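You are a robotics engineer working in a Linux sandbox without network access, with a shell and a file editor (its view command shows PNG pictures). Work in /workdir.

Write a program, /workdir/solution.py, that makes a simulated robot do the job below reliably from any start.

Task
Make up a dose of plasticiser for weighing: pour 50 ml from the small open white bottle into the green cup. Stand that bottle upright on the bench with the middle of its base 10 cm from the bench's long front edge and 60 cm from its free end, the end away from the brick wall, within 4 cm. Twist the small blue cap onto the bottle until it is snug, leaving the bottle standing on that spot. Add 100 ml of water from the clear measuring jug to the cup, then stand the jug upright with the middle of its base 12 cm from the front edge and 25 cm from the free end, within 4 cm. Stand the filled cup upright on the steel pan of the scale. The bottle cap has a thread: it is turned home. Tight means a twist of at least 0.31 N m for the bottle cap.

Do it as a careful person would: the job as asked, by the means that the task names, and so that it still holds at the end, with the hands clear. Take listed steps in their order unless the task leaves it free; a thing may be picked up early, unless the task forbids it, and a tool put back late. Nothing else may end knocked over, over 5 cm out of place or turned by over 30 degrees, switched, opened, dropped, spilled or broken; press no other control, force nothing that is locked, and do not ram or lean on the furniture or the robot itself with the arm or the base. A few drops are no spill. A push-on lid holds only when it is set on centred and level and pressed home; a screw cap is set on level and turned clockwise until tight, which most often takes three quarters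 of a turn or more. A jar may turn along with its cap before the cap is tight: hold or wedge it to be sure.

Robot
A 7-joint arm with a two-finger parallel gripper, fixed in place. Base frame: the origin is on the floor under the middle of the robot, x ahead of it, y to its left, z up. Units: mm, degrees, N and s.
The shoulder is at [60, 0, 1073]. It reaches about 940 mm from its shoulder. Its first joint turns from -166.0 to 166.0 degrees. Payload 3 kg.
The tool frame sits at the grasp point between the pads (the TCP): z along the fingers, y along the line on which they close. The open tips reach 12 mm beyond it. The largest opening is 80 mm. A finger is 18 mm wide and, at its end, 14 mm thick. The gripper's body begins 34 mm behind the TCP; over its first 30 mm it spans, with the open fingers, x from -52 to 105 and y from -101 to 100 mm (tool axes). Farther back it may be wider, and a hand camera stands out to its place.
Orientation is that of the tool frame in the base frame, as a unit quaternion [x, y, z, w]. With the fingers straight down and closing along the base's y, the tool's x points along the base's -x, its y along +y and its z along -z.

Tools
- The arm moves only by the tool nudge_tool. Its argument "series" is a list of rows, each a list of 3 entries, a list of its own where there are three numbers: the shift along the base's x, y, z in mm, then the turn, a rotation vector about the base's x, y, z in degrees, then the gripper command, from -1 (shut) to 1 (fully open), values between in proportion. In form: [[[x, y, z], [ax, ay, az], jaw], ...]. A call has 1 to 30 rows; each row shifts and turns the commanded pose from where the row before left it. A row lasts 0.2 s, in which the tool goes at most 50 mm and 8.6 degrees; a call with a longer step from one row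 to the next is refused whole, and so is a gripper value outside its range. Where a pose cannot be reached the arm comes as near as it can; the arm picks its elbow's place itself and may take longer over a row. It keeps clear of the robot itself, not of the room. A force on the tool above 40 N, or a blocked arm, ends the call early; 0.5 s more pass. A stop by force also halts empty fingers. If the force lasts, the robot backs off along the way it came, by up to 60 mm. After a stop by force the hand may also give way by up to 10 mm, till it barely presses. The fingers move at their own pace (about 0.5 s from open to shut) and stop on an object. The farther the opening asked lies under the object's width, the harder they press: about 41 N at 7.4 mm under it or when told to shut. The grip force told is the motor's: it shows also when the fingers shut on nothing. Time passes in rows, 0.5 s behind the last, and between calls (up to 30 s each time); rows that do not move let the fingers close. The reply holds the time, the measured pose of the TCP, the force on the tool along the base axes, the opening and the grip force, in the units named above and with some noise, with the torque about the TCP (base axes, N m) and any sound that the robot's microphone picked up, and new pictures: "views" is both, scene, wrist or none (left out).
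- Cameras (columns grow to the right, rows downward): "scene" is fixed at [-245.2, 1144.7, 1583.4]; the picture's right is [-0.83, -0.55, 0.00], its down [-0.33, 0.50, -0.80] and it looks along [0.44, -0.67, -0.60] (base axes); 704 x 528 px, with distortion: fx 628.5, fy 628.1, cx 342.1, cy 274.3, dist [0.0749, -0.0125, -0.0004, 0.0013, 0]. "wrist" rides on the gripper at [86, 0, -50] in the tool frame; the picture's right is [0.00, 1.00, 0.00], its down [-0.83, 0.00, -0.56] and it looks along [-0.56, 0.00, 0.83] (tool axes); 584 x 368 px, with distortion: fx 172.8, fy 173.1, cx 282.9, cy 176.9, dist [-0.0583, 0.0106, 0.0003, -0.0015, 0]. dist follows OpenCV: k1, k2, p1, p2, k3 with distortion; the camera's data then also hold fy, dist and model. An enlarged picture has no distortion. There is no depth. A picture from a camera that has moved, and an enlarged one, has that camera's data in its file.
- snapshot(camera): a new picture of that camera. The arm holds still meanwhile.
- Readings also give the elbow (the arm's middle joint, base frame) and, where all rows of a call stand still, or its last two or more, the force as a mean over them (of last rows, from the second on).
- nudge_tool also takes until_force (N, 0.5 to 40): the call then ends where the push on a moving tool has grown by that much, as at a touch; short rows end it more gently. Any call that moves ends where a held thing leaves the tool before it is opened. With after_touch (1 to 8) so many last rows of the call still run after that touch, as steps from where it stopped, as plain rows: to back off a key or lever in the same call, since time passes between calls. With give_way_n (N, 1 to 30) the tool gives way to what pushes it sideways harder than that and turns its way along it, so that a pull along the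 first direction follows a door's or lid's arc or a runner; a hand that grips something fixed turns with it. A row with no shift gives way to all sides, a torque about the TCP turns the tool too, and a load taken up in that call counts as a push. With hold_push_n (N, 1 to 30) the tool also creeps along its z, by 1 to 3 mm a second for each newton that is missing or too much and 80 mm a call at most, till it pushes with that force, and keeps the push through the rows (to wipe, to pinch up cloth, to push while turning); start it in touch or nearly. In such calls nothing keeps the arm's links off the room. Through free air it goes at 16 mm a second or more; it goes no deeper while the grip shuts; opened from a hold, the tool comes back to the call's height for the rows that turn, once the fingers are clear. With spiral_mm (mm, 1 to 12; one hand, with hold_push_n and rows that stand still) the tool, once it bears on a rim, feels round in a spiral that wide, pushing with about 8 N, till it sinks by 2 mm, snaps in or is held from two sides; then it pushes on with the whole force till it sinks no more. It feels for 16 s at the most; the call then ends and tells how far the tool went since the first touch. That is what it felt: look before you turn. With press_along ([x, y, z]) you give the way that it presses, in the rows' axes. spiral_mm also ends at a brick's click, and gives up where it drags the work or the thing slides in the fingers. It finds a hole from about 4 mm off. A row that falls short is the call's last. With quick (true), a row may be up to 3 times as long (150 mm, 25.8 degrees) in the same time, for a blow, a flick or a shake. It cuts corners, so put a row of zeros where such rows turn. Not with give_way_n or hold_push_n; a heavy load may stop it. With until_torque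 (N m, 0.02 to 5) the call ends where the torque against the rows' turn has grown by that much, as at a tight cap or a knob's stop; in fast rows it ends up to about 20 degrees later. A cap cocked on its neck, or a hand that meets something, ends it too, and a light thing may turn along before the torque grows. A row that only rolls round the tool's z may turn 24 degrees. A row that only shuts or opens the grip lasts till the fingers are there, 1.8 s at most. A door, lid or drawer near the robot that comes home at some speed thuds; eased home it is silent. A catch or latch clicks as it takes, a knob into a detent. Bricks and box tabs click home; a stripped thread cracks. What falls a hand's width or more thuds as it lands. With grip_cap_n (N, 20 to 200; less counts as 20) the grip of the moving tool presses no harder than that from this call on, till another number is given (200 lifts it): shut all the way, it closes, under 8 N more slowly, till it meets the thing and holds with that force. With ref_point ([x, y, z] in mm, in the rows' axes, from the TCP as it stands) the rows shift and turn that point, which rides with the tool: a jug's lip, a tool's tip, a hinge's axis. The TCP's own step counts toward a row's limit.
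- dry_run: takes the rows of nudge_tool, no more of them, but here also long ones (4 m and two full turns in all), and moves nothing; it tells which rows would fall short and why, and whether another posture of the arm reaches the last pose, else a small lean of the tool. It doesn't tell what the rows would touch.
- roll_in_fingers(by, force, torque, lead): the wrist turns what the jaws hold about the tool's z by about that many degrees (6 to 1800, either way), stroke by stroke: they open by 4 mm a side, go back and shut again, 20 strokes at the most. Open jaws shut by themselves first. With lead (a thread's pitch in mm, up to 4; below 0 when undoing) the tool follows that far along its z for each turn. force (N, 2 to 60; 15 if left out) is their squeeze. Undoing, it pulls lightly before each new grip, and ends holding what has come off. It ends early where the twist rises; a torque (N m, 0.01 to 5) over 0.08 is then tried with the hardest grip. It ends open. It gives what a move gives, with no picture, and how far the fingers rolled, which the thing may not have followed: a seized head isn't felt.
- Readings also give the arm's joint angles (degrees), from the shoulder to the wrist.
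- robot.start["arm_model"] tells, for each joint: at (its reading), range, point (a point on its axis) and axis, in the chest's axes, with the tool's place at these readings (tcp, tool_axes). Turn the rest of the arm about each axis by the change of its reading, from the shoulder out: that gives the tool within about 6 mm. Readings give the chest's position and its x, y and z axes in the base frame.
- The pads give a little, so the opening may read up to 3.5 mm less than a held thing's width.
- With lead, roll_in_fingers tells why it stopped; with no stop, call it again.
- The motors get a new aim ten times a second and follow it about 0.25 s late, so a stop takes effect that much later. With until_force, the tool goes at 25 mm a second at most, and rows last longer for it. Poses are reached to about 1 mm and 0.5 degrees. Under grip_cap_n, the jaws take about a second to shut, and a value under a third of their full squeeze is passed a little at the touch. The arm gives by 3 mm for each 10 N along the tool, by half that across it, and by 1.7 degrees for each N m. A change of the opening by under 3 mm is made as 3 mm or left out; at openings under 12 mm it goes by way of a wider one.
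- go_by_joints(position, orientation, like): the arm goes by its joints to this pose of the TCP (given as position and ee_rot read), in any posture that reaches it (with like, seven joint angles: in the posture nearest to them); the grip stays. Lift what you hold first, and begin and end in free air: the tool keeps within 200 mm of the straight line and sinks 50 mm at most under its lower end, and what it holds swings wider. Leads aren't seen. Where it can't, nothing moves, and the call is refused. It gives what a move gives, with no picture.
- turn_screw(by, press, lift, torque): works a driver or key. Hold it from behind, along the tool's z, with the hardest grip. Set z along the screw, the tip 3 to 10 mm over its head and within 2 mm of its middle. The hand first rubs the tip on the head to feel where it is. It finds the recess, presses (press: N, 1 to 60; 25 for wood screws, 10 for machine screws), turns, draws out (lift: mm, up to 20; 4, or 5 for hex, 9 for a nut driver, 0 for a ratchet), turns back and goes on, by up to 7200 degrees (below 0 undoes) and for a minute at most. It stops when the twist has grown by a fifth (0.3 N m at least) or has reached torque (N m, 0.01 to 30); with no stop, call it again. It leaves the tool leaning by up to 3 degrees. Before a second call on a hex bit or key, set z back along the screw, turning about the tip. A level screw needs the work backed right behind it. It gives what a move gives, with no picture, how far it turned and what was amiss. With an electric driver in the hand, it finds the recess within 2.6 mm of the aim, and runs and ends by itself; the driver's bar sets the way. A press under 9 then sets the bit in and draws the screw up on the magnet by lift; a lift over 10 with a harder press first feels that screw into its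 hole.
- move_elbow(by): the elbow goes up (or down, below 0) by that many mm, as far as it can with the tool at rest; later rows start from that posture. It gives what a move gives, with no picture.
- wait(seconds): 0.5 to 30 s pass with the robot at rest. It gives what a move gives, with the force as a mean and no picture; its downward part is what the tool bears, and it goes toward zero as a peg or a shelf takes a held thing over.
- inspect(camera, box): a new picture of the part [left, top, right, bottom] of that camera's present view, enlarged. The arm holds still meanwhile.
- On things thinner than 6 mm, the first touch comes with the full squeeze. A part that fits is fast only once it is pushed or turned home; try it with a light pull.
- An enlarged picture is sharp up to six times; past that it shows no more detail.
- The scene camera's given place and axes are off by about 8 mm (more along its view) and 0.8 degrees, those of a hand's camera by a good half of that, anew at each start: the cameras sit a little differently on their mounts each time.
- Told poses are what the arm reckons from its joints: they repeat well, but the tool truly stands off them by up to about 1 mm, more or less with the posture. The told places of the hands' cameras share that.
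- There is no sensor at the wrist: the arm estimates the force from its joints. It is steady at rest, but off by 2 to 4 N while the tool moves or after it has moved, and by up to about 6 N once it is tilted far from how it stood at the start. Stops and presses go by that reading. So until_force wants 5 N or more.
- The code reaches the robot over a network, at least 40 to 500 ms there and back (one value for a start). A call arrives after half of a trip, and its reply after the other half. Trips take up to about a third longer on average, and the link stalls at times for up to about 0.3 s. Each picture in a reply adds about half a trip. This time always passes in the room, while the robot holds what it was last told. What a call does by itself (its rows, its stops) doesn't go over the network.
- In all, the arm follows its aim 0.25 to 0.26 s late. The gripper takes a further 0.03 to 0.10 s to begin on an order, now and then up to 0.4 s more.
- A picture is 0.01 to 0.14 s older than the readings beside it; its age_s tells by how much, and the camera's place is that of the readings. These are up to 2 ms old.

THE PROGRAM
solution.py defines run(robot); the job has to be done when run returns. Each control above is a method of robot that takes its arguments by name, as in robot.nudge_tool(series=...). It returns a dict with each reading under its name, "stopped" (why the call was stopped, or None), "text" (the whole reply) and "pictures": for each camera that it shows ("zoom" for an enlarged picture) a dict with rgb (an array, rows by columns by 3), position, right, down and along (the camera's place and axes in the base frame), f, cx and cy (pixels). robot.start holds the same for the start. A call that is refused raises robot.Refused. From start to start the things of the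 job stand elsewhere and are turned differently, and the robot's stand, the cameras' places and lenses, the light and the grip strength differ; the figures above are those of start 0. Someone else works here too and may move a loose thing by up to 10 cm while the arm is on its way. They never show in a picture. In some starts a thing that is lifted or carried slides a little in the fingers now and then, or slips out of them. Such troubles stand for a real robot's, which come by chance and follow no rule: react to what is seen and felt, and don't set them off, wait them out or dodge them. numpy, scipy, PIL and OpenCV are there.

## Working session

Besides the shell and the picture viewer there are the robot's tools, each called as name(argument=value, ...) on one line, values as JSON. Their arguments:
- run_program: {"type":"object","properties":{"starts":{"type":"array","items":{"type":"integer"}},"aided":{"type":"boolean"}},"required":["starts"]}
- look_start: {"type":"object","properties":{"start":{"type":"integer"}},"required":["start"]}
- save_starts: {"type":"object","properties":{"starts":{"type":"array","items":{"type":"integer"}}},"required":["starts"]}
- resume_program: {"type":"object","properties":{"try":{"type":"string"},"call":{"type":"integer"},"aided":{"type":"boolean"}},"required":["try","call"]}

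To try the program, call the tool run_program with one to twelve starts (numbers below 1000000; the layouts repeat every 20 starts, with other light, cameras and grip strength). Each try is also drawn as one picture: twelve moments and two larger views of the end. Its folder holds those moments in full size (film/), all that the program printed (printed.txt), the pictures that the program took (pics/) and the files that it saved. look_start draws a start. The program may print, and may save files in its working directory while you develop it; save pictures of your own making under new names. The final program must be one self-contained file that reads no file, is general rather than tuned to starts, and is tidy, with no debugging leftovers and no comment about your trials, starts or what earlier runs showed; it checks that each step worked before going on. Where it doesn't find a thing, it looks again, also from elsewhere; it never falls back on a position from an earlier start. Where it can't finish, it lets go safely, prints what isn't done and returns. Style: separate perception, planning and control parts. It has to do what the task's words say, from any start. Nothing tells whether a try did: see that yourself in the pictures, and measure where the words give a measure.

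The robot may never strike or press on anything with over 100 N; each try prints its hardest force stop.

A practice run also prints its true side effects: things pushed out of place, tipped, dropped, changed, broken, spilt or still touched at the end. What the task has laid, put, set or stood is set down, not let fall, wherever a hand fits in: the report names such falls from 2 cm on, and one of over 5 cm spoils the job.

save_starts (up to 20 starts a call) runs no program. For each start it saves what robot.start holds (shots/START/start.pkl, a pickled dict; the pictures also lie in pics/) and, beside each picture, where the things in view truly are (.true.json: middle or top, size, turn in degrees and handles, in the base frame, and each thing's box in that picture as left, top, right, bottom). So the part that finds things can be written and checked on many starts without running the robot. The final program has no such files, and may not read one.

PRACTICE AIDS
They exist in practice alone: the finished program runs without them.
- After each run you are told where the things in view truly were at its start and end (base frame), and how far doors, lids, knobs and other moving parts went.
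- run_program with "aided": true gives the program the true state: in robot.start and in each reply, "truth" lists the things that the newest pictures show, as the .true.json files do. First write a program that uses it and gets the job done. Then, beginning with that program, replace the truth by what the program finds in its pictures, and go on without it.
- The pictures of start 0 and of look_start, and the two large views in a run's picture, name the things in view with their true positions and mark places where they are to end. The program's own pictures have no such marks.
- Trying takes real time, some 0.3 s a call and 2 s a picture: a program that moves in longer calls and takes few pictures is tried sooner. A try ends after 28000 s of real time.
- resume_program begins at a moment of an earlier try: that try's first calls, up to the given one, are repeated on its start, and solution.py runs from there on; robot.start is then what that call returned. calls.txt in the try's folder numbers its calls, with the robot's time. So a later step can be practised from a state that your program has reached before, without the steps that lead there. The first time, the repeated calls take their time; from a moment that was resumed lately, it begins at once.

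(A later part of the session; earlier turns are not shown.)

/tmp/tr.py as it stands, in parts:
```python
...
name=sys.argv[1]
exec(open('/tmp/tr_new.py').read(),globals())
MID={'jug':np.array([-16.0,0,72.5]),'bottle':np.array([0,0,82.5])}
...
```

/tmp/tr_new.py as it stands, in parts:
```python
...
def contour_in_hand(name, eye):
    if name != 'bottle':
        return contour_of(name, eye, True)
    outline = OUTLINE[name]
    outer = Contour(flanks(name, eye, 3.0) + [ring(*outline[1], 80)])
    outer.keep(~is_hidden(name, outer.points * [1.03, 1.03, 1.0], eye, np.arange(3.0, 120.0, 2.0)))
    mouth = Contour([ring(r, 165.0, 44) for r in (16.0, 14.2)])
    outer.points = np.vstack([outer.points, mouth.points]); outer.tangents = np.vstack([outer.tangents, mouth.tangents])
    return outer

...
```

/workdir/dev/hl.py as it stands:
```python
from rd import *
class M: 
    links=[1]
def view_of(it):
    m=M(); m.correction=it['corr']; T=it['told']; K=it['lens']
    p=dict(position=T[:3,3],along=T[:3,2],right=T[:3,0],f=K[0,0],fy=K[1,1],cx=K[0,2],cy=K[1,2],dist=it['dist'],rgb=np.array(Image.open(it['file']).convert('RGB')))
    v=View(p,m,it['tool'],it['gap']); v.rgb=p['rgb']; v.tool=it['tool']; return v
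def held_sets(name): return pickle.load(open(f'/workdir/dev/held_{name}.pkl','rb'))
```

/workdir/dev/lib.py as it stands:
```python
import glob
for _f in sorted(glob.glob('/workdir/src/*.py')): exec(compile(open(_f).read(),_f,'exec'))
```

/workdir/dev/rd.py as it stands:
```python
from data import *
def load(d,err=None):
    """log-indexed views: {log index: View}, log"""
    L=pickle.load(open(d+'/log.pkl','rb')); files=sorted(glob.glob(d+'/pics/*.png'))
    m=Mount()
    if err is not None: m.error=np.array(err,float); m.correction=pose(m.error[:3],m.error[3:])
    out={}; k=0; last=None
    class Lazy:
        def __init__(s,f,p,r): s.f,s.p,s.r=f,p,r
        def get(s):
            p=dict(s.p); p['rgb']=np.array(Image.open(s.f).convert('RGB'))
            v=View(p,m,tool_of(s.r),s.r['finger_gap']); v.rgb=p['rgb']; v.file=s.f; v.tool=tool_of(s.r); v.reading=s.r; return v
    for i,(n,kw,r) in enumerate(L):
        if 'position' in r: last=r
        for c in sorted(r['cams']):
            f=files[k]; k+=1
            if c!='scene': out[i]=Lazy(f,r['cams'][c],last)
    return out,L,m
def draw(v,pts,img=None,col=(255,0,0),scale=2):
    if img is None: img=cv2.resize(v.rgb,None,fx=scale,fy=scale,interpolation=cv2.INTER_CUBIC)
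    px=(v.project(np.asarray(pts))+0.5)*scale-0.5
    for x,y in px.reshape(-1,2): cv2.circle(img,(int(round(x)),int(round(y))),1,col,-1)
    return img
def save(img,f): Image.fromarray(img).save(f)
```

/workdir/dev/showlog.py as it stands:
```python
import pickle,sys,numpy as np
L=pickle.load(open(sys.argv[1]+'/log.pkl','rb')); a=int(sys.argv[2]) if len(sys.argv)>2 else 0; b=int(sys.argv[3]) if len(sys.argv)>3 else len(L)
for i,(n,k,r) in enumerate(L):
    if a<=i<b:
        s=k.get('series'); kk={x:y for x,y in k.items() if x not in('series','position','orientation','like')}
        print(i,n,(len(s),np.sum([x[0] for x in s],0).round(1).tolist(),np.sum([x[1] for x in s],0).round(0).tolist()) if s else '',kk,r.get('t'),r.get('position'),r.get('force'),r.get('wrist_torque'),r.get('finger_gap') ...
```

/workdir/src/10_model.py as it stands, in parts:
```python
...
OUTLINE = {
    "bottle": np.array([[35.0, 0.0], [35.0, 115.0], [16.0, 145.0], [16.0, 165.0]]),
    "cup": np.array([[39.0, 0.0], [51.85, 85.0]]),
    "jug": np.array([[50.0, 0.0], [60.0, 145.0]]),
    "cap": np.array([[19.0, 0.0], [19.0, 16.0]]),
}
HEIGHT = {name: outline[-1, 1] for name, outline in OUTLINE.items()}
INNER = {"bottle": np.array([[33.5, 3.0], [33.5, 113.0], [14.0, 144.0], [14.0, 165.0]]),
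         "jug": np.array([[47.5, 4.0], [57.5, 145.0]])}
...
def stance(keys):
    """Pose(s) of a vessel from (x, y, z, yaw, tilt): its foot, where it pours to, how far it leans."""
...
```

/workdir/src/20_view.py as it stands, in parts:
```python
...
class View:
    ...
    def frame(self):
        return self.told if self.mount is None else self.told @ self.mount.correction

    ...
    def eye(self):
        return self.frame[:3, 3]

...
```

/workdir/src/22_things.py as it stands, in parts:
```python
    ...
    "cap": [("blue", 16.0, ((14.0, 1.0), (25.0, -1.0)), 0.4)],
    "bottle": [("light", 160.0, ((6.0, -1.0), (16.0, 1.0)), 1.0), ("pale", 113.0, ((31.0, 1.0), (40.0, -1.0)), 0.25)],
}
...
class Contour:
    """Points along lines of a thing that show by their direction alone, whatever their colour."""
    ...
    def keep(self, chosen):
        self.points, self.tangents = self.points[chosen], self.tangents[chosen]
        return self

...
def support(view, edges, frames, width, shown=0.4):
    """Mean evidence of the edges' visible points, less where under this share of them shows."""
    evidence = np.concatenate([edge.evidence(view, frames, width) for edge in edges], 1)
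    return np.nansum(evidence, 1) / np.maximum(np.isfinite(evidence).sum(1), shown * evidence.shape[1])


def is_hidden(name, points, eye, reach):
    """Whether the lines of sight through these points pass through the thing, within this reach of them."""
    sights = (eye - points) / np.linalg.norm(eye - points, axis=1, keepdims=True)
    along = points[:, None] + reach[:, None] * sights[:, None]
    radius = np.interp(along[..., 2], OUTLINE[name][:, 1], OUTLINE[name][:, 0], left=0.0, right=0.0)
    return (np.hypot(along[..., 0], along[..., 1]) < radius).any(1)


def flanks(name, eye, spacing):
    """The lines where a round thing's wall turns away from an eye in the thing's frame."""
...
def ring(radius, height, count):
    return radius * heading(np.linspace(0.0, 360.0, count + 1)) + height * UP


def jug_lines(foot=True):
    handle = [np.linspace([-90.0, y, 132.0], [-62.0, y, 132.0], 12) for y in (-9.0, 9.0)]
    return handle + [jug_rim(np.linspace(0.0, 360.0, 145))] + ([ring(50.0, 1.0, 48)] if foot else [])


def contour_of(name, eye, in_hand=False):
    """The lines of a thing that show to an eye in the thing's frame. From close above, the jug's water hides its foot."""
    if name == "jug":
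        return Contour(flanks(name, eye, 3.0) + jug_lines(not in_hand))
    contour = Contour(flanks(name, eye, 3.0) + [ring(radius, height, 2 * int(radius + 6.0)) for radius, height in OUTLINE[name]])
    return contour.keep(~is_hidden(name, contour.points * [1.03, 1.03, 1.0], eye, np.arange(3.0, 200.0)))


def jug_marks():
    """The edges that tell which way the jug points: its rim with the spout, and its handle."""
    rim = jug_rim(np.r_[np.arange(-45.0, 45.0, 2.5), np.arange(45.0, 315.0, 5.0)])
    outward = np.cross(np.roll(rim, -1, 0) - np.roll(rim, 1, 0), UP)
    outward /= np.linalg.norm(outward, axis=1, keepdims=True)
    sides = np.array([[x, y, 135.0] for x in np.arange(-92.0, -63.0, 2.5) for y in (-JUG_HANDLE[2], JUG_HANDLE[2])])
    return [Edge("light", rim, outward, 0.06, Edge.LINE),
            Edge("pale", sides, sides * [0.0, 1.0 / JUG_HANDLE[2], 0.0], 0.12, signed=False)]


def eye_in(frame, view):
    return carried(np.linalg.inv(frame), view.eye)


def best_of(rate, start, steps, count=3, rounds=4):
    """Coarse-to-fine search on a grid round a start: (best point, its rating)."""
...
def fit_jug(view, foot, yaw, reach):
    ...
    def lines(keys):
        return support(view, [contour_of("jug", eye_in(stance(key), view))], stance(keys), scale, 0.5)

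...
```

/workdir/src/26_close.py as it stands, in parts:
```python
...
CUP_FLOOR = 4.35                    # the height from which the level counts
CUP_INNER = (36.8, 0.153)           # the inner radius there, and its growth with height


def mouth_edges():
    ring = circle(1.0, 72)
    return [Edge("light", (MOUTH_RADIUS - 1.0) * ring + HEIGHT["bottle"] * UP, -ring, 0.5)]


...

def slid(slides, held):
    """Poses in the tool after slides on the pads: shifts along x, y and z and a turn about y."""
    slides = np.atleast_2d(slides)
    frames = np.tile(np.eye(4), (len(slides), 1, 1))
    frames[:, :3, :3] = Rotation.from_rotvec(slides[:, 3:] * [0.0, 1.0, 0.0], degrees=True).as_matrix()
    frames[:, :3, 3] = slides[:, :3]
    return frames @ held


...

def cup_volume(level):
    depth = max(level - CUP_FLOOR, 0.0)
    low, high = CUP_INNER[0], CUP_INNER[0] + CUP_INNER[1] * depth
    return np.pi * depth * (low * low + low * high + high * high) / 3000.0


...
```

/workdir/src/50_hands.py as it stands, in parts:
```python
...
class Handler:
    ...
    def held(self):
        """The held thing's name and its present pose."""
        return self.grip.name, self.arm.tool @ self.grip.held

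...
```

View /tmp/o.png

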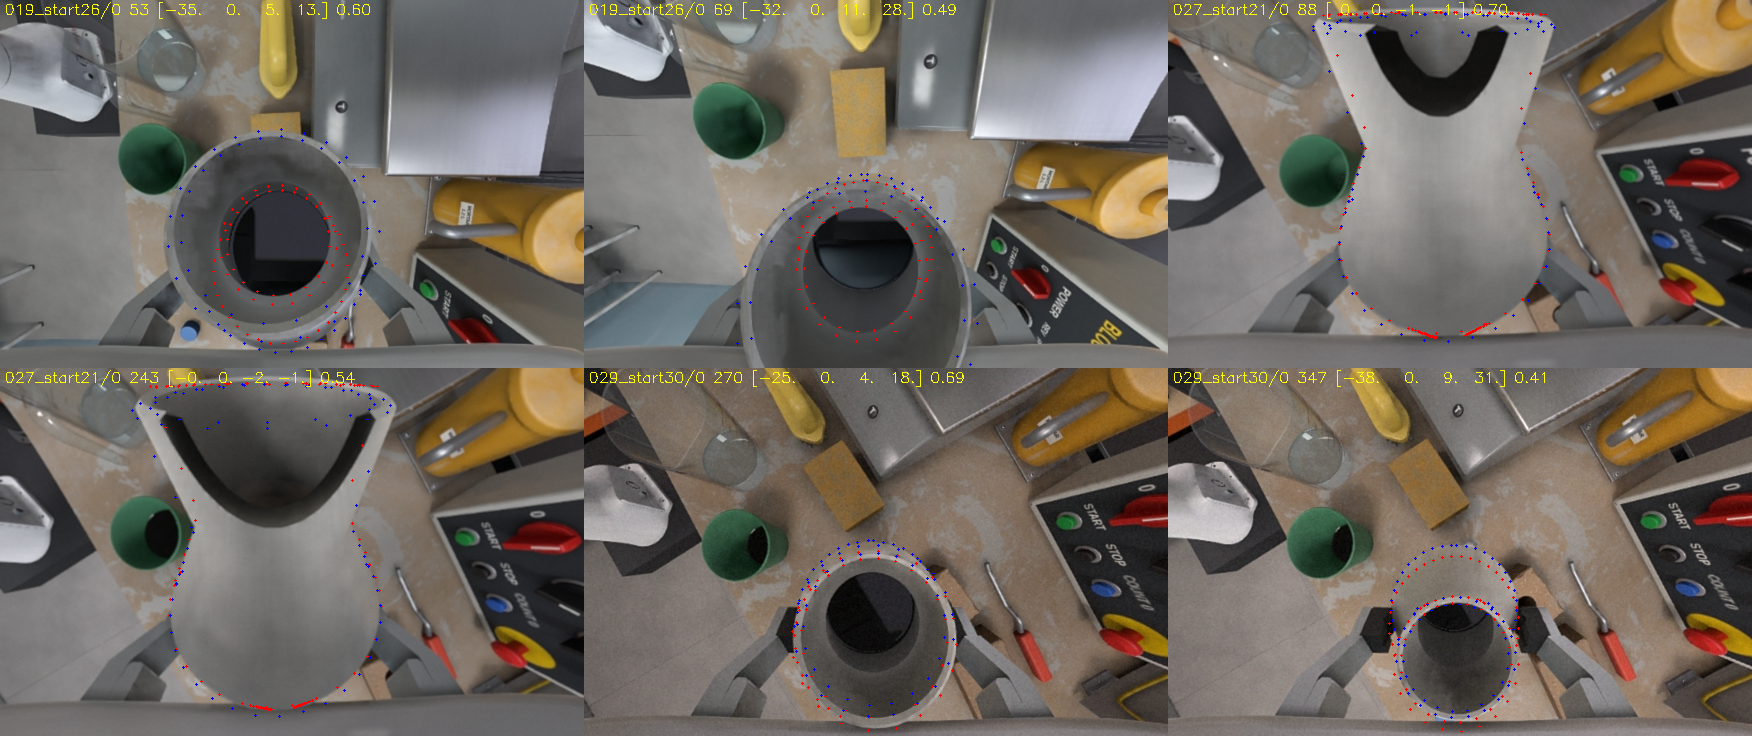

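```bash
cd /workdir; python3 - <<'E'
s=open('/tmp/tr_new.py').read()
s=s.replace("""    outer.points = np.vstack([outer.points, mouth.points]); outer.tangents = np.vstack([outer.tangents, mouth.tangents])
""","""    throat = Contour([ring(14.2, 145.0, 44)])
    through = throat.points + (eye - throat.points) * 20.0 / max(eye[2] - 145.0, 1.0)
    throat.keep(np.hypot(through[:, 0], through[:, 1]) < 13.5)
    outer.points = np.vstack([outer.points, mouth.points, throat.points]); outer.tangents = np.vstack([outer.tangents, mouth.tangents, throat.tangents])
""")
open('/tmp/tr_new.py','w').write(s)
E
(python3 /tmp/tr.py bottle 029_ 030_ > /tmp/b.txt &  python3 /tmp/tr.py jug > /tmp/j.txt; wait); cat /tmp/b.txt /tmp/j.txt
```

```text
/029_start2/0 first[-0.3 -0.6 -2.0 0.2]0.85 0.83s
/029_start2/1 first[-0.3 -0.3 -1.4 -0.3]0.86 0.71s
/029_start2/2 first[0.3 0.0 -1.0 -0.2]0.85 0.78s
029_start30/0 first[-1.0 -0.3 -1.6 0.0]0.79 *270[-24 10 24|-16 21 25]0.66/0.44 *347[-38 14 36|-22 37 38]0.51/0.24 *354[-38 12 42|-19 38 41]0.37/0.28 0.78s
030_start30/0 first[-1.6 -0.3 -2.0 0.3]0.78 0.65s
030_start30/1 first[-2.0 0.6 -2.0 0.5]0.78 0.72s
030_start42/0 first[-0.7 0.6 -2.4 0.0]0.84 0.83s
030_start43/0 first[0.0 0.9 -1.6 0.3]0.86 0.83s
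030_start44/0 first[-1.0 0.0 -1.4 0.2]0.83 0.88s
030_start48/0 first[-2.0 -0.3 -2.4 0.0]0.83 0.87s
030_start48/1 first[-2.0 -0.6 -2.4 0.0]0.84 0.81s
030_start48/2 first[-2.0 0.0 -2.0 0.0]0.81 0.20s
030_start48/3 first[-2.4 -0.6 -2.0 -0.3]0.84 0.84s
030_start48/4 first[-2.4 0.0 -1.0 0.2]0.83 0.84s
030_start48/5 first[-2.4 -0.9 -2.7 0.5]0.85 *294[-9 6 13|-8 8 4]0.79/0.10 *296[-9 6 13|-8 8 4]0.77/0.00 0.81s
030_start48/6 first[-1.6 -0.6 -2.4 0.0]0.85 *370[-8 6 15|-6 7 -5]0.77/0.11 *372[-17 7 10|-15 10 -0]0.73/0.65 0.72s
030_start48/7 first[-1.6 -0.6 -2.0 0.0]0.83 *413[-9 5 7|-8 4 9]0.62/0.35 *418[-9 4 9|-7 5 2]0.77/0.27 *420[-9 4 8|-7 5 2]0.67/-0.01 0.79s
030_start48/8 first[-2.0 -0.9 -1.4 0.0]0.81 0.80s
030_start48/9 first[-2.0 -0.6 -1.4 0.2]0.83 0.82s
180 centre [0.9 1.7 4. ] tilted angle [-2.2 -1.2 -0.   0.7  0.9] rating [0.37 0.55 0.66]
019_start21/0 first[-0.7 -0.3 0.0 -1.6]0.54 *270[1 -0 1|0 0 -1]0.54/0.05 0.78s
019_start26/0 first[0.0 0.6 0.3 -0.2]0.58 *392[-2 1 -1|1 -0 0]0.56/0.12 *399[-3 2 -2|0 1 -2]0.56/0.26 *406[-3 3 -2|0 2 -2]0.55/0.12 *413[-3 3 -2|0 2 -2]0.57/0.01 *421[-3 5 -4|1 3 -4]0.53/0.15 *428[-3 4 -5|1 2 -5]0.54/0.07 *435[-4 5 -6|1 2 -5]0.51/0.08 *443[-3 4 -6|2 4 -6]0.58/0.08 *450[-3 4 -6|1 3 -6]0.58/0.02 *457[-1 4 -7|2 3 -6]0.58/0.03 0.77s
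026_start10/0 first[0.3 1.5 2.4 0.0]0.61 *224[-1 -0 11|8 1 3]0.62/0.03 *289[-0 -0 14|6 1 8]0.61/0.05 *297[-2 -1 13|6 -0 8]0.59/0.06 *305[-1 -0 14|8 1 7]0.61/0.06 *313[-1 -1 15|8 1 7]0.61/0.06 0.68s
/026_start4/0 first[-2.4 -0.3 1.0 -1.1]0.58 *83[2 1 1|1 1 -1]0.48/0.05 0.78s
030_start30/0 first[-2.4 0.6 -0.7 0.6]0.51 *371[-2 -0 -1|1 -0 -0]0.49/0.05 *378[-1 -1 -2|1 -1 -0]0.46/0.04 *392[-3 2 -3|0 1 -0]0.48/0.11 *399[-2 0 -3|0 -0 -0]0.47/0.06 *406[-2 0 -3|-0 0 -0]0.48/0.01 *413[-2 1 -3|0 0 -0]0.49/0.04 0.73s
030_start42/0 first[-2.7 -1.2 -1.4 -1.4]0.48 0.81s
030_start43/0 first[-1.7 0.9 -0.3 -1.1]0.48 0.67s
030_start44/0 first[-1.6 0.0 -0.3 -2.2]0.57 *256[1 1 2|-1 -1 1]0.65/0.03 *263[1 1 2|0 -1 1]0.64/0.01 *270[1 2 2|1 -1 1]0.65/0.08 *284[1 1 3|0 -1 1]0.63/0.01 *299[1 2 3|0 -0 1]0.64/0.04 0.78s
030_start48/0 first[-0.3 0.9 -1.0 -0.2]0.53 *749[-2 4 -1|2 2 1]0.51/0.24 *756[-4 5 -3|1 3 -1]0.48/0.12 *764[-4 7 -3|1 3 -2]0.50/0.06 *771[-3 6 -3|2 4 -3]0.48/0.03 *778[-3 6 -3|3 4 -3]0.49/0.07 *785[-3 7 -3|2 4 -3]0.47/0.02 *792[-3 7 -4|2 4 -3]0.47/0.02 *799[-3 6 -4|2 4 -3]0.47/-0.00 *806[-3 6 -4|2 4 -3]0.48/0.01 *810[-2 6 -4|2 3 -2]0.46/0.02 *812[-3 6 -4|2 3 -3]0.52/0.01 0.69sTraceback (most recent call last):
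  File "/tmp/tr.py", line 25, in <module>
    print(len(E),'centre',np.percentile(E[:,0],[50,90,100]).round(1),'tilted angle',np.percentile(t[:,1],[0,10,50,90,100]).round(1),'rating',np.percentile(E[:,2],[0,5,50]).round(2))
                                                                                    ~~~~~~~~~~~~~^^^^^^^^^^^^^^^^^^^^^^^^^
    return _quantile_unchecked(
        a, q, axis, out, overwrite_input, method, keepdims, weights)
    return _ureduce(a,
                    func=_quantile_ureduce_func,
    ...<5 lines>...
                    overwrite_input=overwrite_input,
                    method=method)
    r = func(a, **kwargs)
    result = _quantile(arr,
                       quantiles=q,
    ...<2 lines>...
                       out=out,
                       weights=wgt)
    slices_having_nans = np.isnan(arr[-1, ...])
                                  ~~~^^^^^^^^^
IndexError: index -1 is out of bounds for axis 0 with size 0
```

```bash
cd /workdir; python3 - <<'E'
p='src/22_things.py'; s=open(p).read()
old=s[s.index('def contour_of('):s.index('def jug_marks')]
new='''def jug_contour(eye, foot=True):
    return Contour(flanks("jug", eye, 3.0) + jug_lines(foot))


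'''
s=s.replace(old,new).replace('[contour_of("jug", eye_in(stance(key), view))]','[jug_contour(eye_in(stance(key), view))]')
s=s.replace('("pale", 113.0,','("pale", 115.0,')
open(p,'w').write(s)

p='src/26_close.py'; s=open(p).read()
old=s[s.index('def slid('):s.index('def cup_volume')]
new='''def contours_in_hand(name, eye):
    """The lines of a held thing that show to an eye in its frame. From so close, the jug's water hides its foot."""
    if name == "jug":
        return [jug_contour(eye, foot=False)]
    rings = [ring(radius, height, 2 * int(radius + 6.0)) for radius, height in OUTLINE[name]]
    outer = Contour(flanks(name, eye, 3.0) + (rings[1::2] if name == "bottle" else rings))
    outer.keep(~is_hidden(name, outer.points * [1.03, 1.03, 1.0], eye, np.arange(3.0, 120.0, 2.0)))
    if name == "cap":
        return [outer]
    (bore, low), (_, high) = INNER[name][-2:]
    throat = Contour([ring(bore, low, 44)])
    at_mouth = throat.points + (eye - throat.points) * (high - low) / max(eye[2] - low, 1.0)
    return [outer, Contour([ring(bore, high, 44)]), throat.keep(np.hypot(*at_mouth[:, :2].T) < bore - 0.7)]


def slid(slides, held):
    """Poses in the tool after slides on the pads: shifts along x, y and z, then a turn about y."""
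    slides = np.atleast_2d(slides)
    frames = np.tile(np.eye(4), (len(slides), 1, 1))
    frames[:, :3, :3] = Rotation.from_rotvec(slides[:, 3:] * [0.0, 1.0, 0.0], degrees=True).as_matrix()
    frames[:, :3, 3] = (frames[:, :3, :3] @ slides[:, :3, None])[..., 0]
    return frames @ held


def fit_held(view, name, tool, held, last=None):
    """How a held thing has slid from a pose in the tool: (slide, support, gain in support over the last slide).

    With no last slide the thing has only just been gripped, and the fit is a fine one. Later it is
    sought wherever it may have sunk and swung to without falling.
    """
    fresh = last is None
    last = np.zeros(4) if fresh else last
    down = -np.array([held[0, 2], 0.0, held[2, 2], 0.0]) / np.hypot(held[0, 2], held[2, 2])
    aside = np.array([down[2], 0.0, -down[0], 0.0])

    def rater(near, scale):
        contours = contours_in_hand(name, eye_in(tool @ slid(near, held)[0], view))
        return lambda tried: (support(view, contours, tool @ slid(tried, held), scale, 0.3)
                              - 0.002 * np.linalg.norm((tried - last) * [1.0, 2.0, 1.0, 0.6], axis=1)
                              - 0.02 * np.maximum(np.abs(tried @ aside) - 4.0, 0.0)
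                              - 0.05 * np.maximum(-tried @ down - (3.0 if fresh else 1.0), 0.0))

    found = [last]
    if not fresh:
        seeds = [sink * down + [0.0, 0.0, 0.0, turn] for sink, turn in itertools.product(*SLIDE_RANGE[name])]
        rough = [best_of(rater(seed, 6.0), seed, [2.0, 0.0, 2.0, 2.0], 3, 1) for seed in seeds]
        found += [slide for slide, _ in sorted(rough, key=lambda each: -each[1])[:3]]
    for scale, steps in ((2.5, [1.0, 0.6 * fresh, 1.0, 0.8]), (1.2, [0.35, 0.3 * fresh, 0.35, 0.3])):
        found = [best_of(rater(each, scale), each, steps, 2, 1)[0] for each in found]
    ratings = [float(rater(each, 1.2)(each[None])[0]) for each in found + [last]]
    best = int(np.argmax(ratings[:-1]))
    return found[best], ratings[best], ratings[best] - ratings[-1]


'''
s=s.replace(old,new)
s=s.replace('''CUP_INNER = (36.8, 0.153)           # the inner radius there, and its growth with height
''','''CUP_INNER = (36.8, 0.153)           # the inner radius there, and its growth with height

# How far a held thing may have sunk in the fingers, and how far it may have swung.
SLIDE_RANGE = {"bottle": ((0.0, 10.0, 20.0, 30.0), (0.0, 12.0, 24.0, 36.0)),
               "jug": ((0.0, 10.0, 18.0), (-24.0, -12.0, 0.0, 12.0, 24.0)),
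               "cap": ((0.0, 8.0), (-12.0, 0.0, 12.0))}
''')
open(p,'w').write(s)
p='src/10_model.py'; s=open(p).read()
s=s.replace('[[33.5, 3.0], [33.5, 113.0], [14.0, 144.0], [14.0, 165.0]]','[[33.5, 3.0], [33.5, 114.0], [14.2, 145.0], [14.2, 165.0]]')
open(p,'w').write(s)
E
grep -n "contour_of" src/*.py dev/*.py; cat > /tmp/tr_new.py <<'E'
contour_in_hand=lambda n,e: contours_in_hand(n,e)[0]
E
cat > /tmp/capt.py <<'E'
import sys; sys.path.insert(0,'/workdir/dev')
from rd import *
for d in sorted(glob.glob('/workdir/runs/0[23]*')):
    try: V,L,m=load(d,np.load(d+'/mount.npy')); S=pickle.load(open(d+'/state.pkl','rb'))
    except Exception: continue
    N=[l for l in open(d+'/notes.txt') if ' held cap' in l]
    looks=None
    for l in N:
        i=int(l.split()[0]); held=[h for j,n,h in S['held'] if n=='cap' and j<=i+3][-1]; v=V[i].get()
        first=any(n=='cap' and 0<=j-i<=3 for j,n,h in S['held'])
        if first: s,r,g=fit_held(v,'cap',v.tool,held); looks=slid(s,held)[0]
        else: s,r,g=fit_held(v,'cap',v.tool,looks,np.zeros(4))
        print(d[-12:],l.strip(),'->',s.round(1),round(r,2),round(g,2))
E
(python3 /tmp/tr.py bottle 029_ 030_ | tail -14 > /tmp/b.txt &  python3 /tmp/capt.py; wait); cat /tmp/b.txt
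```

```text
/027_start21 272 held cap [-2.4  0.9  2.   0.5] 0.89 0.4 -> [-1.7  0.9  1.4  1. ] 0.88 0.38
/027_start21 280 held cap [-0.7  0.   1.4 -1.4] 0.62 0.2 -> [-1.5  0.   2.  -1.4] 0.62 0.27
/030_start30 176 held cap [ 1.4  1.2  0.6 -0.2] 0.88 0.9 -> [ 1.4  1.2  0.6 -0.2] 0.89 0.91
/030_start30 184 held cap [0.  0.  0.  0.5] 0.79 0.02 -> [0.  0.  0.  0.4] 0.79 0.02
/030_start30 246 held cap [-0.7  0.   0.4  0. ] 0.82 0.05 -> [-0.7  0.   0.4  0.1] 0.82 0.05
/030_start30 248 held cap [-0.4  0.   0.4  0.5] 0.84 0.09 -> [-0.4  0.   0.4  0.5] 0.84 0.09
/030_start30 273 held cap [-1.7  1.5  0.4  0.5] 0.85 0.57 -> [-2.   1.2  0.4  1. ] 0.85 0.57
/030_start30 281 held cap [-1.   0.   0.   1.2] 0.8 0.25 -> [-1.9  0.   1.  -0.8] 0.81 0.22
/030_start42 119 held cap [-2.4  1.2  1.   0.3] 0.92 0.44 -> [-2.4  1.2  1.   0.3] 0.93 0.45
/030_start42 127 held cap [ 0.7  0.  -0.4  0.8] 0.64 0.02 -> [ 2.   0.  -1.   1.3] 0.65 0.03
/030_start43 117 held cap [-1.7  1.2  1.4 -0.3] 0.92 0.29 -> [-1.7  1.2  1.4 -0.3] 0.93 0.3
/030_start43 125 held cap [-0.3  0.   0.6  0.8] 0.63 0.16 -> [-0.3  0.   0.6  0.7] 0.63 0.17
/030_start44 106 held cap [-2.7  1.2  1.7  1. ] 0.89 0.56 -> [-2.7  1.2  1.7  1. ] 0.91 0.58
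/030_start44 114 held cap [-0.3  0.  -0.7  0.6] 0.76 0.32 -> [-0.4  0.  -0.6  0.5] 0.77 0.36
/030_start48 611 held cap [2.7 0.6 2.4 1. ] 0.81 0.73 -> [2.7 0.6 2.4 1. ] 0.82 0.74
/030_start48 619 held cap [-1.4  0.   0.  -0.6] 0.54 0.33 -> [-3.3  0.   1.6 -1.6] 0.57 0.35
030_start42/0 first[-0.7 0.6 -2.4 0.0]0.85 0.78s
030_start43/0 first[0.0 0.9 -1.6 0.3]0.85 0.51s
030_start44/0 first[-1.0 0.0 -1.4 0.2]0.83 0.56s
030_start48/0 first[-2.0 -0.3 -2.4 0.0]0.83 0.48s
030_start48/1 first[-2.0 -0.6 -2.4 0.0]0.84 0.47s
030_start48/2 first[-2.0 0.0 -2.0 0.0]0.81 0.15s
030_start48/3 first[-2.4 -0.6 -2.0 -0.3]0.83 0.45s
030_start48/4 first[-2.4 0.0 -1.0 0.2]0.83 0.59s
030_start48/5 first[-2.4 -0.9 -2.7 0.5]0.85 *294[-9 6 13|-8 8 4]0.79/0.10 *296[-10 6 13|-8 8 4]0.76/0.00 0.46s
030_start48/6 first[-1.6 -0.6 -2.4 0.0]0.85 *370[-8 6 15|-6 7 -5]0.77/0.11 *372[-17 7 10|-15 10 -0]0.74/0.65 0.47s
030_start48/7 first[-1.6 -0.6 -2.0 0.0]0.83 *413[-9 5 7|-8 4 9]0.62/0.35 *418[-9 4 9|-7 5 2]0.77/0.28 0.66s
030_start48/8 first[-2.0 -0.9 -1.4 0.0]0.81 0.64s
030_start48/9 first[-2.0 -0.6 -1.4 0.2]0.82 0.73s
180 centre [0.9 1.7 5.7] tilted angle [-3.3 -1.3 -0.1  0.5  0.9] rating [0.39 0.55 0.66]
```

```bash
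cd /workdir; python3 - <<'E'
p='src/26_close.py'; s=open(p).read()
s=s.replace("- 0.002 * np.linalg.norm((tried - last) * [1.0, 2.0, 1.0, 0.6], axis=1)","- 0.005 * np.minimum(np.linalg.norm((tried - last) * [1.0, 2.0, 1.0, 0.6], axis=1), 12.0)")
open(p,'w').write(s)
E
python3 /tmp/capt.py | cut -c1-120; sed -n '/^1[5-9][0-9] /,/^30[0-9] /p' runs/030_start30/notes.txt | head -40; python3 dev/showlog.py runs/030_start30 176 250 | cut -c1-190
```

```text
/027_start21 272 held cap [-2.4  0.9  2.   0.5] 0.89 0.4 -> [-1.7  0.9  1.4  1. ] 0.87 0.37
/027_start21 280 held cap [-0.7  0.   1.4 -1.4] 0.62 0.2 -> [ 0.   0.   0.6 -0.2] 0.59 0.24
/030_start30 176 held cap [ 1.4  1.2  0.6 -0.2] 0.88 0.9 -> [ 1.4  1.2  0.6 -0.2] 0.88 0.9
/030_start30 184 held cap [0.  0.  0.  0.5] 0.79 0.02 -> [0.  0.  0.  0.4] 0.79 0.02
/030_start30 246 held cap [-0.7  0.   0.4  0. ] 0.82 0.05 -> [-0.7  0.   0.4  0. ] 0.82 0.05
/030_start30 248 held cap [-0.4  0.   0.4  0.5] 0.84 0.09 -> [-0.4  0.   0.4  0.5] 0.84 0.09
/030_start30 273 held cap [-1.7  1.5  0.4  0.5] 0.85 0.57 -> [-2.   1.2  0.4  1. ] 0.84 0.56
/030_start30 281 held cap [-1.   0.   0.   1.2] 0.8 0.25 -> [-1.9  0.   1.  -0.8] 0.8 0.21
/030_start42 119 held cap [-2.4  1.2  1.   0.3] 0.92 0.44 -> [-2.4  1.2  1.   0.3] 0.92 0.44
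/030_start42 127 held cap [ 0.7  0.  -0.4  0.8] 0.64 0.02 -> [ 1.3  0.  -0.6  1. ] 0.65 0.02
/030_start43 117 held cap [-1.7  1.2  1.4 -0.3] 0.92 0.29 -> [-1.7  1.2  1.4 -0.3] 0.92 0.29
/030_start43 125 held cap [-0.3  0.   0.6  0.8] 0.63 0.16 -> [-0.3  0.   0.6  0.7] 0.63 0.17
/030_start44 106 held cap [-2.7  1.2  1.7  1. ] 0.89 0.56 -> [-2.7  1.2  1.7  1. ] 0.89 0.57
/030_start44 114 held cap [-0.3  0.  -0.7  0.6] 0.76 0.32 -> [-0.4  0.  -0.6  0.5] 0.77 0.36
/030_start48 611 held cap [2.7 0.6 2.4 1. ] 0.81 0.73 -> [2.7 0.6 2.4 1. ] 0.81 0.73
/030_start48 619 held cap [-1.4  0.   0.  -0.6] 0.54 0.33 -> [-3.3  0.   1.6 -1.6] 0.56 0.34
155  fit bottle [0.8 0.5] 0.0 0.84
155 STEP 9 mm off t 318.5
159  fit cap [-1.1 -1.4] 0.0 0.84
164 plan ('cap', np.float64(0.99), array([ 0., -0., 14.]), np.float64(165.0))
166  fit cap [1.  0.1] 0.0 0.73
168  fit cap [ 0.5 -0.2] 0.0 0.74
176 held cap [ 1.4  1.2  0.6 -0.2] 0.88 0.9
177 close cap True 36.5 36.7
181 mouth [451.43 316.66] [-0.22  0.15] 0.67
183 mouth [449.67 314.83] [-1.98 -1.68] 0.6
184 held cap [0.  0.  0.  0.5] 0.79 0.02
246 held cap [-0.7  0.   0.4  0. ] 0.82 0.05
248 held cap [-0.4  0.   0.4  0.5] 0.84 0.09
255  fit bottle [0.7 2.1] 0.0 0.9
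258  fit cap [5.3 0.5] 0.0 0.84
261 plan ('cap', np.float64(0.99), array([ 0., -0., 14.]), np.float64(165.0))
263  fit cap [-0.3  0.3] 0.0 0.71
265  fit cap [ 0.6 -0.2] 0.0 0.7
273 held cap [-1.7  1.5  0.4  0.5] 0.85 0.57
274 close cap True 37.0 37.0
278 mouth [452.1 317. ] [ 0.87 -0.88] 0.62
280 mouth [450.33 315.55] [-0.9  -2.33] 0.6
281 held cap [-1.   0.   0.   1.2] 0.8 0.25
286 seated 1018.6 [0. 0.]
294 twist 70.0 0.5 [451.9, 316.2, 1010.8] [0.6, -1.2, 11.0] 0.18 -79.9 37.2
295 twist 70.0 1.0 [451.2, 316.5, 1009.8] [0.6, 0.6, 12.8] 0.0 -10.5 37.2
296 twist 70.0 0.6 [451.5, 317.3, 1009.2] [-3.6, 1.2, 11.1] 0.06 60.0 37.2
303 twist 70.0 0.4 [452.2, 317.8, 1011.4] [0.3, 0.0, 12.2] 0.15 -80.1 36.8
176 inspect  {'camera': 'wrist', 'box': [222, 202, 349, 298]} None None None None None 
177 nudge_tool (5, [0.0, 0.0, 12.0], [0.0, 0.0, 0.0]) {} 353.8 [700.8, 312.8, 875.0] [0.2, 0.4, -1.0] [0.01, 0.19, -0.01] 36.5 
178 nudge_tool (15, [0.0, 0.0, 198.0], [0.0, 0.0, 0.0]) {} 357.5 [700.5, 312.4, 1073.0] [-0.5, 0.0, -1.7] [0.16, -0.01, 0.08] 36.5 
179 nudge_tool (13, [-249.1, 3.8, 0.0], [0.0, 0.0, 0.0]) {} 360.9 [451.5, 316.2, 1072.8] [-0.8, 1.7, 1.6] [-0.07, 0.02, 0.08] 36.5 
180 nudge_tool (11, [0.0, 0.0, 0.0], [0.0, 0.0, -67.0]) {} 363.8 [451.8, 316.1, 1073.0] [1.1, 2.2, 0.7] [-0.08, 0.1, 0.06] 36.5 
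181 inspect  {'camera': 'wrist', 'box': [237, 158, 334, 220]} None None None None None 
182 nudge_tool (25, [0.0, 0.0, 0.0], [0.0, 0.0, 180.0]) {} 370.0 [451.7, 316.0, 1072.6] [-0.3, -0.2, 0.0] [0.09, 0.01, -0.02] 36.5 
183 inspect  {'camera': 'wrist', 'box': [235, 159, 333, 221]} None None None None None 
184 inspect  {'camera': 'wrist', 'box': [222, 201, 348, 298]} None None None None None 
185 nudge_tool (8, [-1.1, -0.8, -41.0], [0.0, 0.0, 0.0]) {} 373.2 [450.8, 315.3, 1032.2] [-0.9, 0.7, -1.3] [0.01, -0.09, 0.08] 36.5 
186 nudge_tool (7, [0.0, 0.0, -8.5], [0.0, 0.0, 0.0]) {} 375.4 [451.0, 315.7, 1028.1] [-2.2, -1.1, 7.2] [0.09, -0.09, 0.1] 36.5 
187 nudge_tool (2, [0.0, 0.0, 8.5], [0.0, 0.0, 0.0]) {} 376.6 [450.8, 315.2, 1032.0] [0.2, -0.5, -1.0] [0.12, -0.07, 0.11] 36.5 
188 nudge_tool (1, [1.2, 0.0, 0.0], [0.0, 0.0, 0.0]) {} 377.6 [452.2, 315.6, 1032.0] [-0.2, 0.5, -1.5] [0.01, -0.07, 0.03] 36.5 
189 nudge_tool (7, [0.0, 0.0, -8.5], [0.0, 0.0, 0.0]) {} 379.7 [452.2, 315.2, 1028.0] [-2.7, -0.6, 8.9] [-0.06, 0.0, 0.13] 36.5 
190 nudge_tool (2, [0.0, 0.0, 8.5], [0.0, 0.0, 0.0]) {} 380.9 [452.1, 315.3, 1031.9] [-0.3, 0.6, -0.9] [0.05, -0.04, 0.12] 36.5 
191 nudge_tool (1, [-0.6, 1.0, 0.0], [0.0, 0.0, 0.0]) {} 381.8 [451.2, 316.7, 1031.9] [0.3, 0.7, -1.4] [0.02, 0.03, -0.04] 36.5 
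192 nudge_tool (7, [0.0, 0.0, -8.5], [0.0, 0.0, 0.0]) {} 384.0 [451.3, 317.1, 1028.0] [-1.3, -0.7, 9.3] [-0.1, 0.1, 0.1] 36.5 
193 nudge_tool (2, [0.0, 0.0, 8.5], [0.0, 0.0, 0.0]) {} 385.1 [451.0, 316.2, 1031.0] [0.3, 0.3, -0.6] [0.05, 0.11, 0.0] 36.5 
194 nudge_tool (1, [-1.2, 0.0, 0.0], [0.0, 0.0, 0.0]) {} 386.1 [450.2, 316.6, 1031.3] [1.2, 0.0, -0.5] [0.14, 0.17, 0.02] 36.5 
195 nudge_tool (7, [0.0, 0.0, -8.5], [0.0, 0.0, 0.0]) {} 388.2 [450.3, 316.6, 1028.0] [0.1, -0.6, 9.0] [-0.13, 0.28, 0.07] 36.5 
196 nudge_tool (2, [0.0, 0.0, 8.5], [0.0, 0.0, 0.0]) {} 389.4 [450.2, 316.4, 1031.1] [1.5, 1.0, -1.7] [-0.07, 0.15, 0.11] 36.5 
197 nudge_tool (1, [-0.6, -1.0, 0.0], [0.0, 0.0, 0.0]) {} 390.3 [449.7, 315.1, 1031.6] [1.1, 1.9, -1.6] [-0.14, 0.11, 0.17] 36.5 
198 nudge_tool (7, [0.0, 0.0, -8.5], [0.0, 0.0, 0.0]) {} 392.4 [449.7, 315.2, 1028.1] [0.3, 0.6, 10.1] [-0.26, 0.45, 0.18] 36.5 
199 nudge_tool (2, [0.0, 0.0, 8.5], [0.0, 0.0, 0.0]) {} 393.7 [449.9, 315.3, 1030.8] [1.2, 2.0, -0.9] [-0.08, 0.25, 0.11] 36.5 
200 nudge_tool (1, [0.6, -1.0, 0.0], [0.0, 0.0, 0.0]) {} 394.6 [449.5, 314.4, 1031.1] [1.5, 2.2, -0.8] [-0.06, 0.24, 0.24] 36.5 
201 nudge_tool (7, [0.0, 0.0, -8.5], [0.0, 0.0, 0.0]) {} 396.8 [450.6, 314.6, 1028.2] [-1.8, -0.9, 9.7] [-0.06, 0.17, 0.15] 36.5 
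202 nudge_tool (2, [0.0, 0.0, 8.5], [0.0, 0.0, 0.0]) {} 397.9 [450.2, 314.3, 1031.1] [0.0, 0.9, -1.7] [0.1, 0.05, 0.04] 36.5 
203 nudge_tool (1, [1.2, 0.0, 0.0], [0.0, 0.0, 0.0]) {} 398.9 [451.6, 314.2, 1031.0] [-0.4, 1.0, -1.5] [0.13, 0.0, 0.07] 36.5 
204 nudge_tool (7, [0.0, 0.0, -8.5], [0.0, 0.0, 0.0]) {} 401.0 [451.6, 314.3, 1028.1] [-1.3, -0.4, 9.4] [-0.07, 0.19, 0.2] 36.5 
205 nudge_tool (2, [0.0, 0.0, 8.5], [0.0, 0.0, 0.0]) {} 402.2 [451.7, 314.4, 1031.1] [0.0, 0.9, -0.6] [0.01, 0.04, 0.14] 36.5 
206 nudge_tool (1, [1.6, 1.0, 0.0], [0.0, 0.0, 0.0]) {} 403.2 [453.2, 314.8, 1031.2] [0.4, 0.7, -0.9] [0.1, 0.07, 0.08] 36.5 
207 nudge_tool (7, [0.0, 0.0, -8.5], [0.0, 0.0, 0.0]) {} 405.4 [453.6, 315.1, 1028.0] [-0.4, -0.5, 10.1] [-0.03, 0.25, 0.05] 36.5 
208 nudge_tool (2, [0.0, 0.0, 8.5], [0.0, 0.0, 0.0]) {} 406.5 [453.4, 315.2, 1031.3] [0.7, 0.3, 0.2] [0.09, 0.08, 0.11] 36.5 
209 nudge_tool (1, [-0.3, 1.1, 0.0], [0.0, 0.0, 0.0]) {} 407.5 [452.8, 316.7, 1031.1] [0.6, 0.0, -0.2] [0.16, 0.05, 0.1] 36.5 
210 nudge_tool (7, [0.0, 0.0, -8.5], [0.0, 0.0, 0.0]) {} 409.6 [453.1, 316.8, 1028.2] [-0.7, -1.1, 9.8] [0.01, 0.19, -0.01] 36.5 
211 nudge_tool (2, [0.0, 0.0, 8.5], [0.0, 0.0, 0.0]) {} 410.8 [452.9, 316.2, 1031.3] [0.0, 0.9, -0.7] [0.06, 0.04, 0.28] 36.5 
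212 nudge_tool (1, [-0.8, 0.8, 0.0], [0.0, 0.0, 0.0]) {} 411.7 [451.7, 316.4, 1031.3] [-0.2, 0.7, -0.5] [0.12, -0.02, 0.21] 36.5 
213 nudge_tool (7, [0.0, 0.0, -8.5], [0.0, 0.0, 0.0]) {} 413.9 [452.4, 316.8, 1028.2] [-2.0, -0.9, 10.5] [0.05, 0.04, 0.17] 36.5 
214 nudge_tool (2, [0.0, 0.0, 8.5], [0.0, 0.0, 0.0]) {} 415.0 [452.0, 316.9, 1031.1] [-0.2, 0.1, -1.1] [0.09, -0.08, 0.16] 36.5 
215 nudge_tool (1, [-1.1, 0.3, 0.0], [0.0, 0.0, 0.0]) {} 416.0 [450.8, 317.7, 1031.0] [-0.1, -0.2, -0.3] [0.19, -0.1, 0.17] 36.5 
216 nudge_tool (7, [0.0, 0.0, -8.5], [0.0, 0.0, 0.0]) {} 418.1 [451.5, 317.5, 1028.1] [-0.9, -1.3, 10.0] [0.13, 0.07, 0.16] 36.5 
217 nudge_tool (2, [0.0, 0.0, 8.5], [0.0, 0.0, 0.0]) {} 419.2 [450.8, 317.5, 1031.3] [1.2, 1.2, -0.7] [-0.01, 0.03, 0.1] 36.5 
218 nudge_tool (1, [-1.1, -0.3, 0.0], [0.0, 0.0, 0.0]) {} 420.2 [449.4, 317.1, 1031.2] [0.6, 1.0, -0.6] [0.01, 0.05, 0.21] 36.5 
219 nudge_tool (7, [0.0, 0.0, -8.5], [0.0, 0.0, 0.0]) {} 422.4 [449.9, 317.4, 1027.7] [-0.8, -0.3, 9.3] [-0.11, 0.15, 0.11] 36.5 
220 nudge_tool (2, [0.0, 0.0, 8.5], [0.0, 0.0, 0.0]) {} 423.6 [449.5, 317.4, 1030.2] [0.4, 1.1, -1.1] [-0.03, 0.06, 0.03] 36.5 
221 nudge_tool (1, [-0.8, -0.8, 0.0], [0.0, 0.0, 0.0]) {} 424.6 [449.1, 315.9, 1030.8] [0.3, 1.6, -0.8] [-0.07, 0.03, 0.08] 36.5 
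222 nudge_tool (7, [0.0, 0.0, -8.5], [0.0, 0.0, 0.0]) {} 426.7 [449.4, 316.4, 1028.0] [-1.1, -0.5, 11.5] [-0.14, 0.29, 0.08] 36.5 
223 nudge_tool (2, [0.0, 0.0, 8.5], [0.0, 0.0, 0.0]) {} 427.9 [449.0, 316.5, 1030.8] [0.8, 1.6, 0.0] [-0.11, 0.08, 0.06] 36.5 
224 nudge_tool (1, [-0.3, -1.1, 0.0], [0.0, 0.0, 0.0]) {} 428.8 [448.9, 315.5, 1031.2] [0.4, 1.3, 0.7] [-0.1, 0.03, 0.08] 36.5 
225 nudge_tool (7, [0.0, 0.0, -8.5], [0.0, 0.0, 0.0]) {} 431.0 [448.9, 315.8, 1027.9] [-2.2, -1.0, 13.6] [0.08, 0.2, 0.23] 36.5 
226 nudge_tool (2, [0.0, 0.0, 8.5], [0.0, 0.0, 0.0]) {} 432.1 [448.7, 315.1, 1030.3] [0.2, 1.2, 1.4] [0.08, 0.06, 0.07] 36.5 
227 nudge_tool (1, [0.3, -1.1, 0.0], [0.0, 0.0, 0.0]) {} 433.0 [448.4, 314.2, 1030.3] [0.2, 0.7, 0.6] [0.16, 0.03, 0.09] 36.5 
228 nudge_tool (7, [0.0, 0.0, -8.5], [0.0, 0.0, 0.0]) {} 435.2 [448.5, 314.5, 1027.7] [-1.0, 1.5, 13.3] [0.03, 0.24, -0.03] 36.5 
229 nudge_tool (2, [0.0, 0.0, 8.5], [0.0, 0.0, 0.0]) {} 436.4 [448.7, 314.7, 1030.0] [0.2, 1.8, 0.2] [-0.05, 0.06, 0.0] 36.5 
230 nudge_tool (1, [0.8, -0.8, 0.0], [0.0, 0.0, 0.0]) {} 437.4 [449.9, 313.1, 1030.6] [0.0, 1.7, 0.8] [-0.08, -0.02, -0.09] 36.5 
231 nudge_tool (7, [0.0, 0.0, -8.5], [0.0, 0.0, 0.0]) {} 439.5 [449.9, 313.6, 1028.1] [-2.5, -0.3, 13.3] [0.03, 0.07, 0.05] 36.5 
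232 nudge_tool (2, [0.0, 0.0, 8.5], [0.0, 0.0, 0.0]) {} 440.7 [450.1, 313.7, 1030.0] [-0.6, 1.0, 1.0] [0.03, -0.12, -0.07] 36.5 
233 nudge_tool (1, [1.1, -0.3, 0.0], [0.0, 0.0, 0.0]) {} 441.6 [450.9, 313.2, 1029.9] [-0.6, 0.4, 1.2] [0.18, -0.08, 0.05] 36.5 
234 nudge_tool (7, [0.0, 0.0, -8.5], [0.0, 0.0, 0.0]) {} 443.8 [451.2, 313.3, 1028.1] [-1.4, 1.3, 11.5] [0.12, 0.05, 0.11] 36.5 
235 nudge_tool (2, [0.0, 0.0, 8.5], [0.0, 0.0, 0.0]) {} 445.0 [451.0, 313.0, 1029.6] [-0.9, 1.4, -0.7] [-0.12, -0.11, 0.18] 36.5 
236 nudge_tool (1, [1.1, 0.3, 0.0], [0.0, 0.0, 0.0]) {} 446.0 [452.1, 313.6, 1029.9] [0.1, 1.4, -1.2] [0.03, -0.02, 0.22] 36.5 
237 nudge_tool (7, [0.0, 0.0, -8.5], [0.0, 0.0, 0.0]) {} 448.1 [452.0, 313.9, 1027.8] [-2.2, -1.3, 10.9] [0.11, 0.02, 0.16] 36.5 
238 nudge_tool (2, [0.0, 0.0, 8.5], [0.0, 0.0, 0.0]) {} 449.2 [451.9, 313.6, 1030.1] [0.9, 0.2, -1.2] [0.02, 0.11, 0.1] 36.5 
239 nudge_tool (1, [0.8, 0.8, 0.0], [0.0, 0.0, 0.0]) {} 450.2 [452.3, 314.6, 1030.1] [1.0, 0.2, -1.6] [0.05, 0.13, 0.14] 36.5 
240 nudge_tool (7, [0.0, 0.0, -8.5], [0.0, 0.0, 0.0]) {} 452.3 [452.7, 314.8, 1027.9] [-0.7, -1.2, 10.3] [-0.08, 0.24, 0.09] 36.5 
241 nudge_tool (2, [0.0, 0.0, 8.5], [0.0, 0.0, 0.0]) {} 453.5 [452.5, 314.3, 1029.7] [1.2, 0.7, -2.0] [0.04, 0.15, 0.07] 36.5 
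242 nudge_tool (7, [0.0, 0.0, 41.0], [0.0, 0.0, 0.0]) {} 455.6 [452.1, 314.4, 1070.7] [1.9, 2.0, -2.2] [-0.13, 0.11, 0.1] 36.5 
243 snapshot  {'camera': 'wrist'} None None None None None 
244 nudge_tool (1, [0.0, 0.0, 0.0], [0.0, 0.0, 0.0]) {} 456.9 [452.1, 314.5, 1070.5] [1.9, 2.0, -2.2] [-0.14, 0.1, 0.09] 36.5 
245 nudge_tool (10, [186.2, -1.4, 0.0], [0.0, 0.0, 0.0]) {} 459.8 [639.7, 312.5, 1070.8] [-0.9, -1.2, 0.1] [0.22, -0.08, 0.06] 36.2 
246 inspect  {'camera': 'wrist', 'box': [222, 201, 348, 298]} None None None None None 
247 nudge_tool (14, [62.1, -0.5, -180.0], [0.0, 0.0, 0.0]) {} 463.9 [701.5, 312.3, 891.0] [-0.2, 1.0, 0.1] [-0.12, -0.01, 0.15] 36.2 
248 inspect  {'camera': 'wrist', 'box': [222, 201, 348, 298]} None None None None None 
249 nudge_tool (1, [0.0, 0.0, -5.0], [0.0, 0.0, 0.0]) {} 465.4 [701.2, 312.5, 885.9] [0.8, 1.0, 0.5] [0.11, 0.2, 0.12] 36.2 
```

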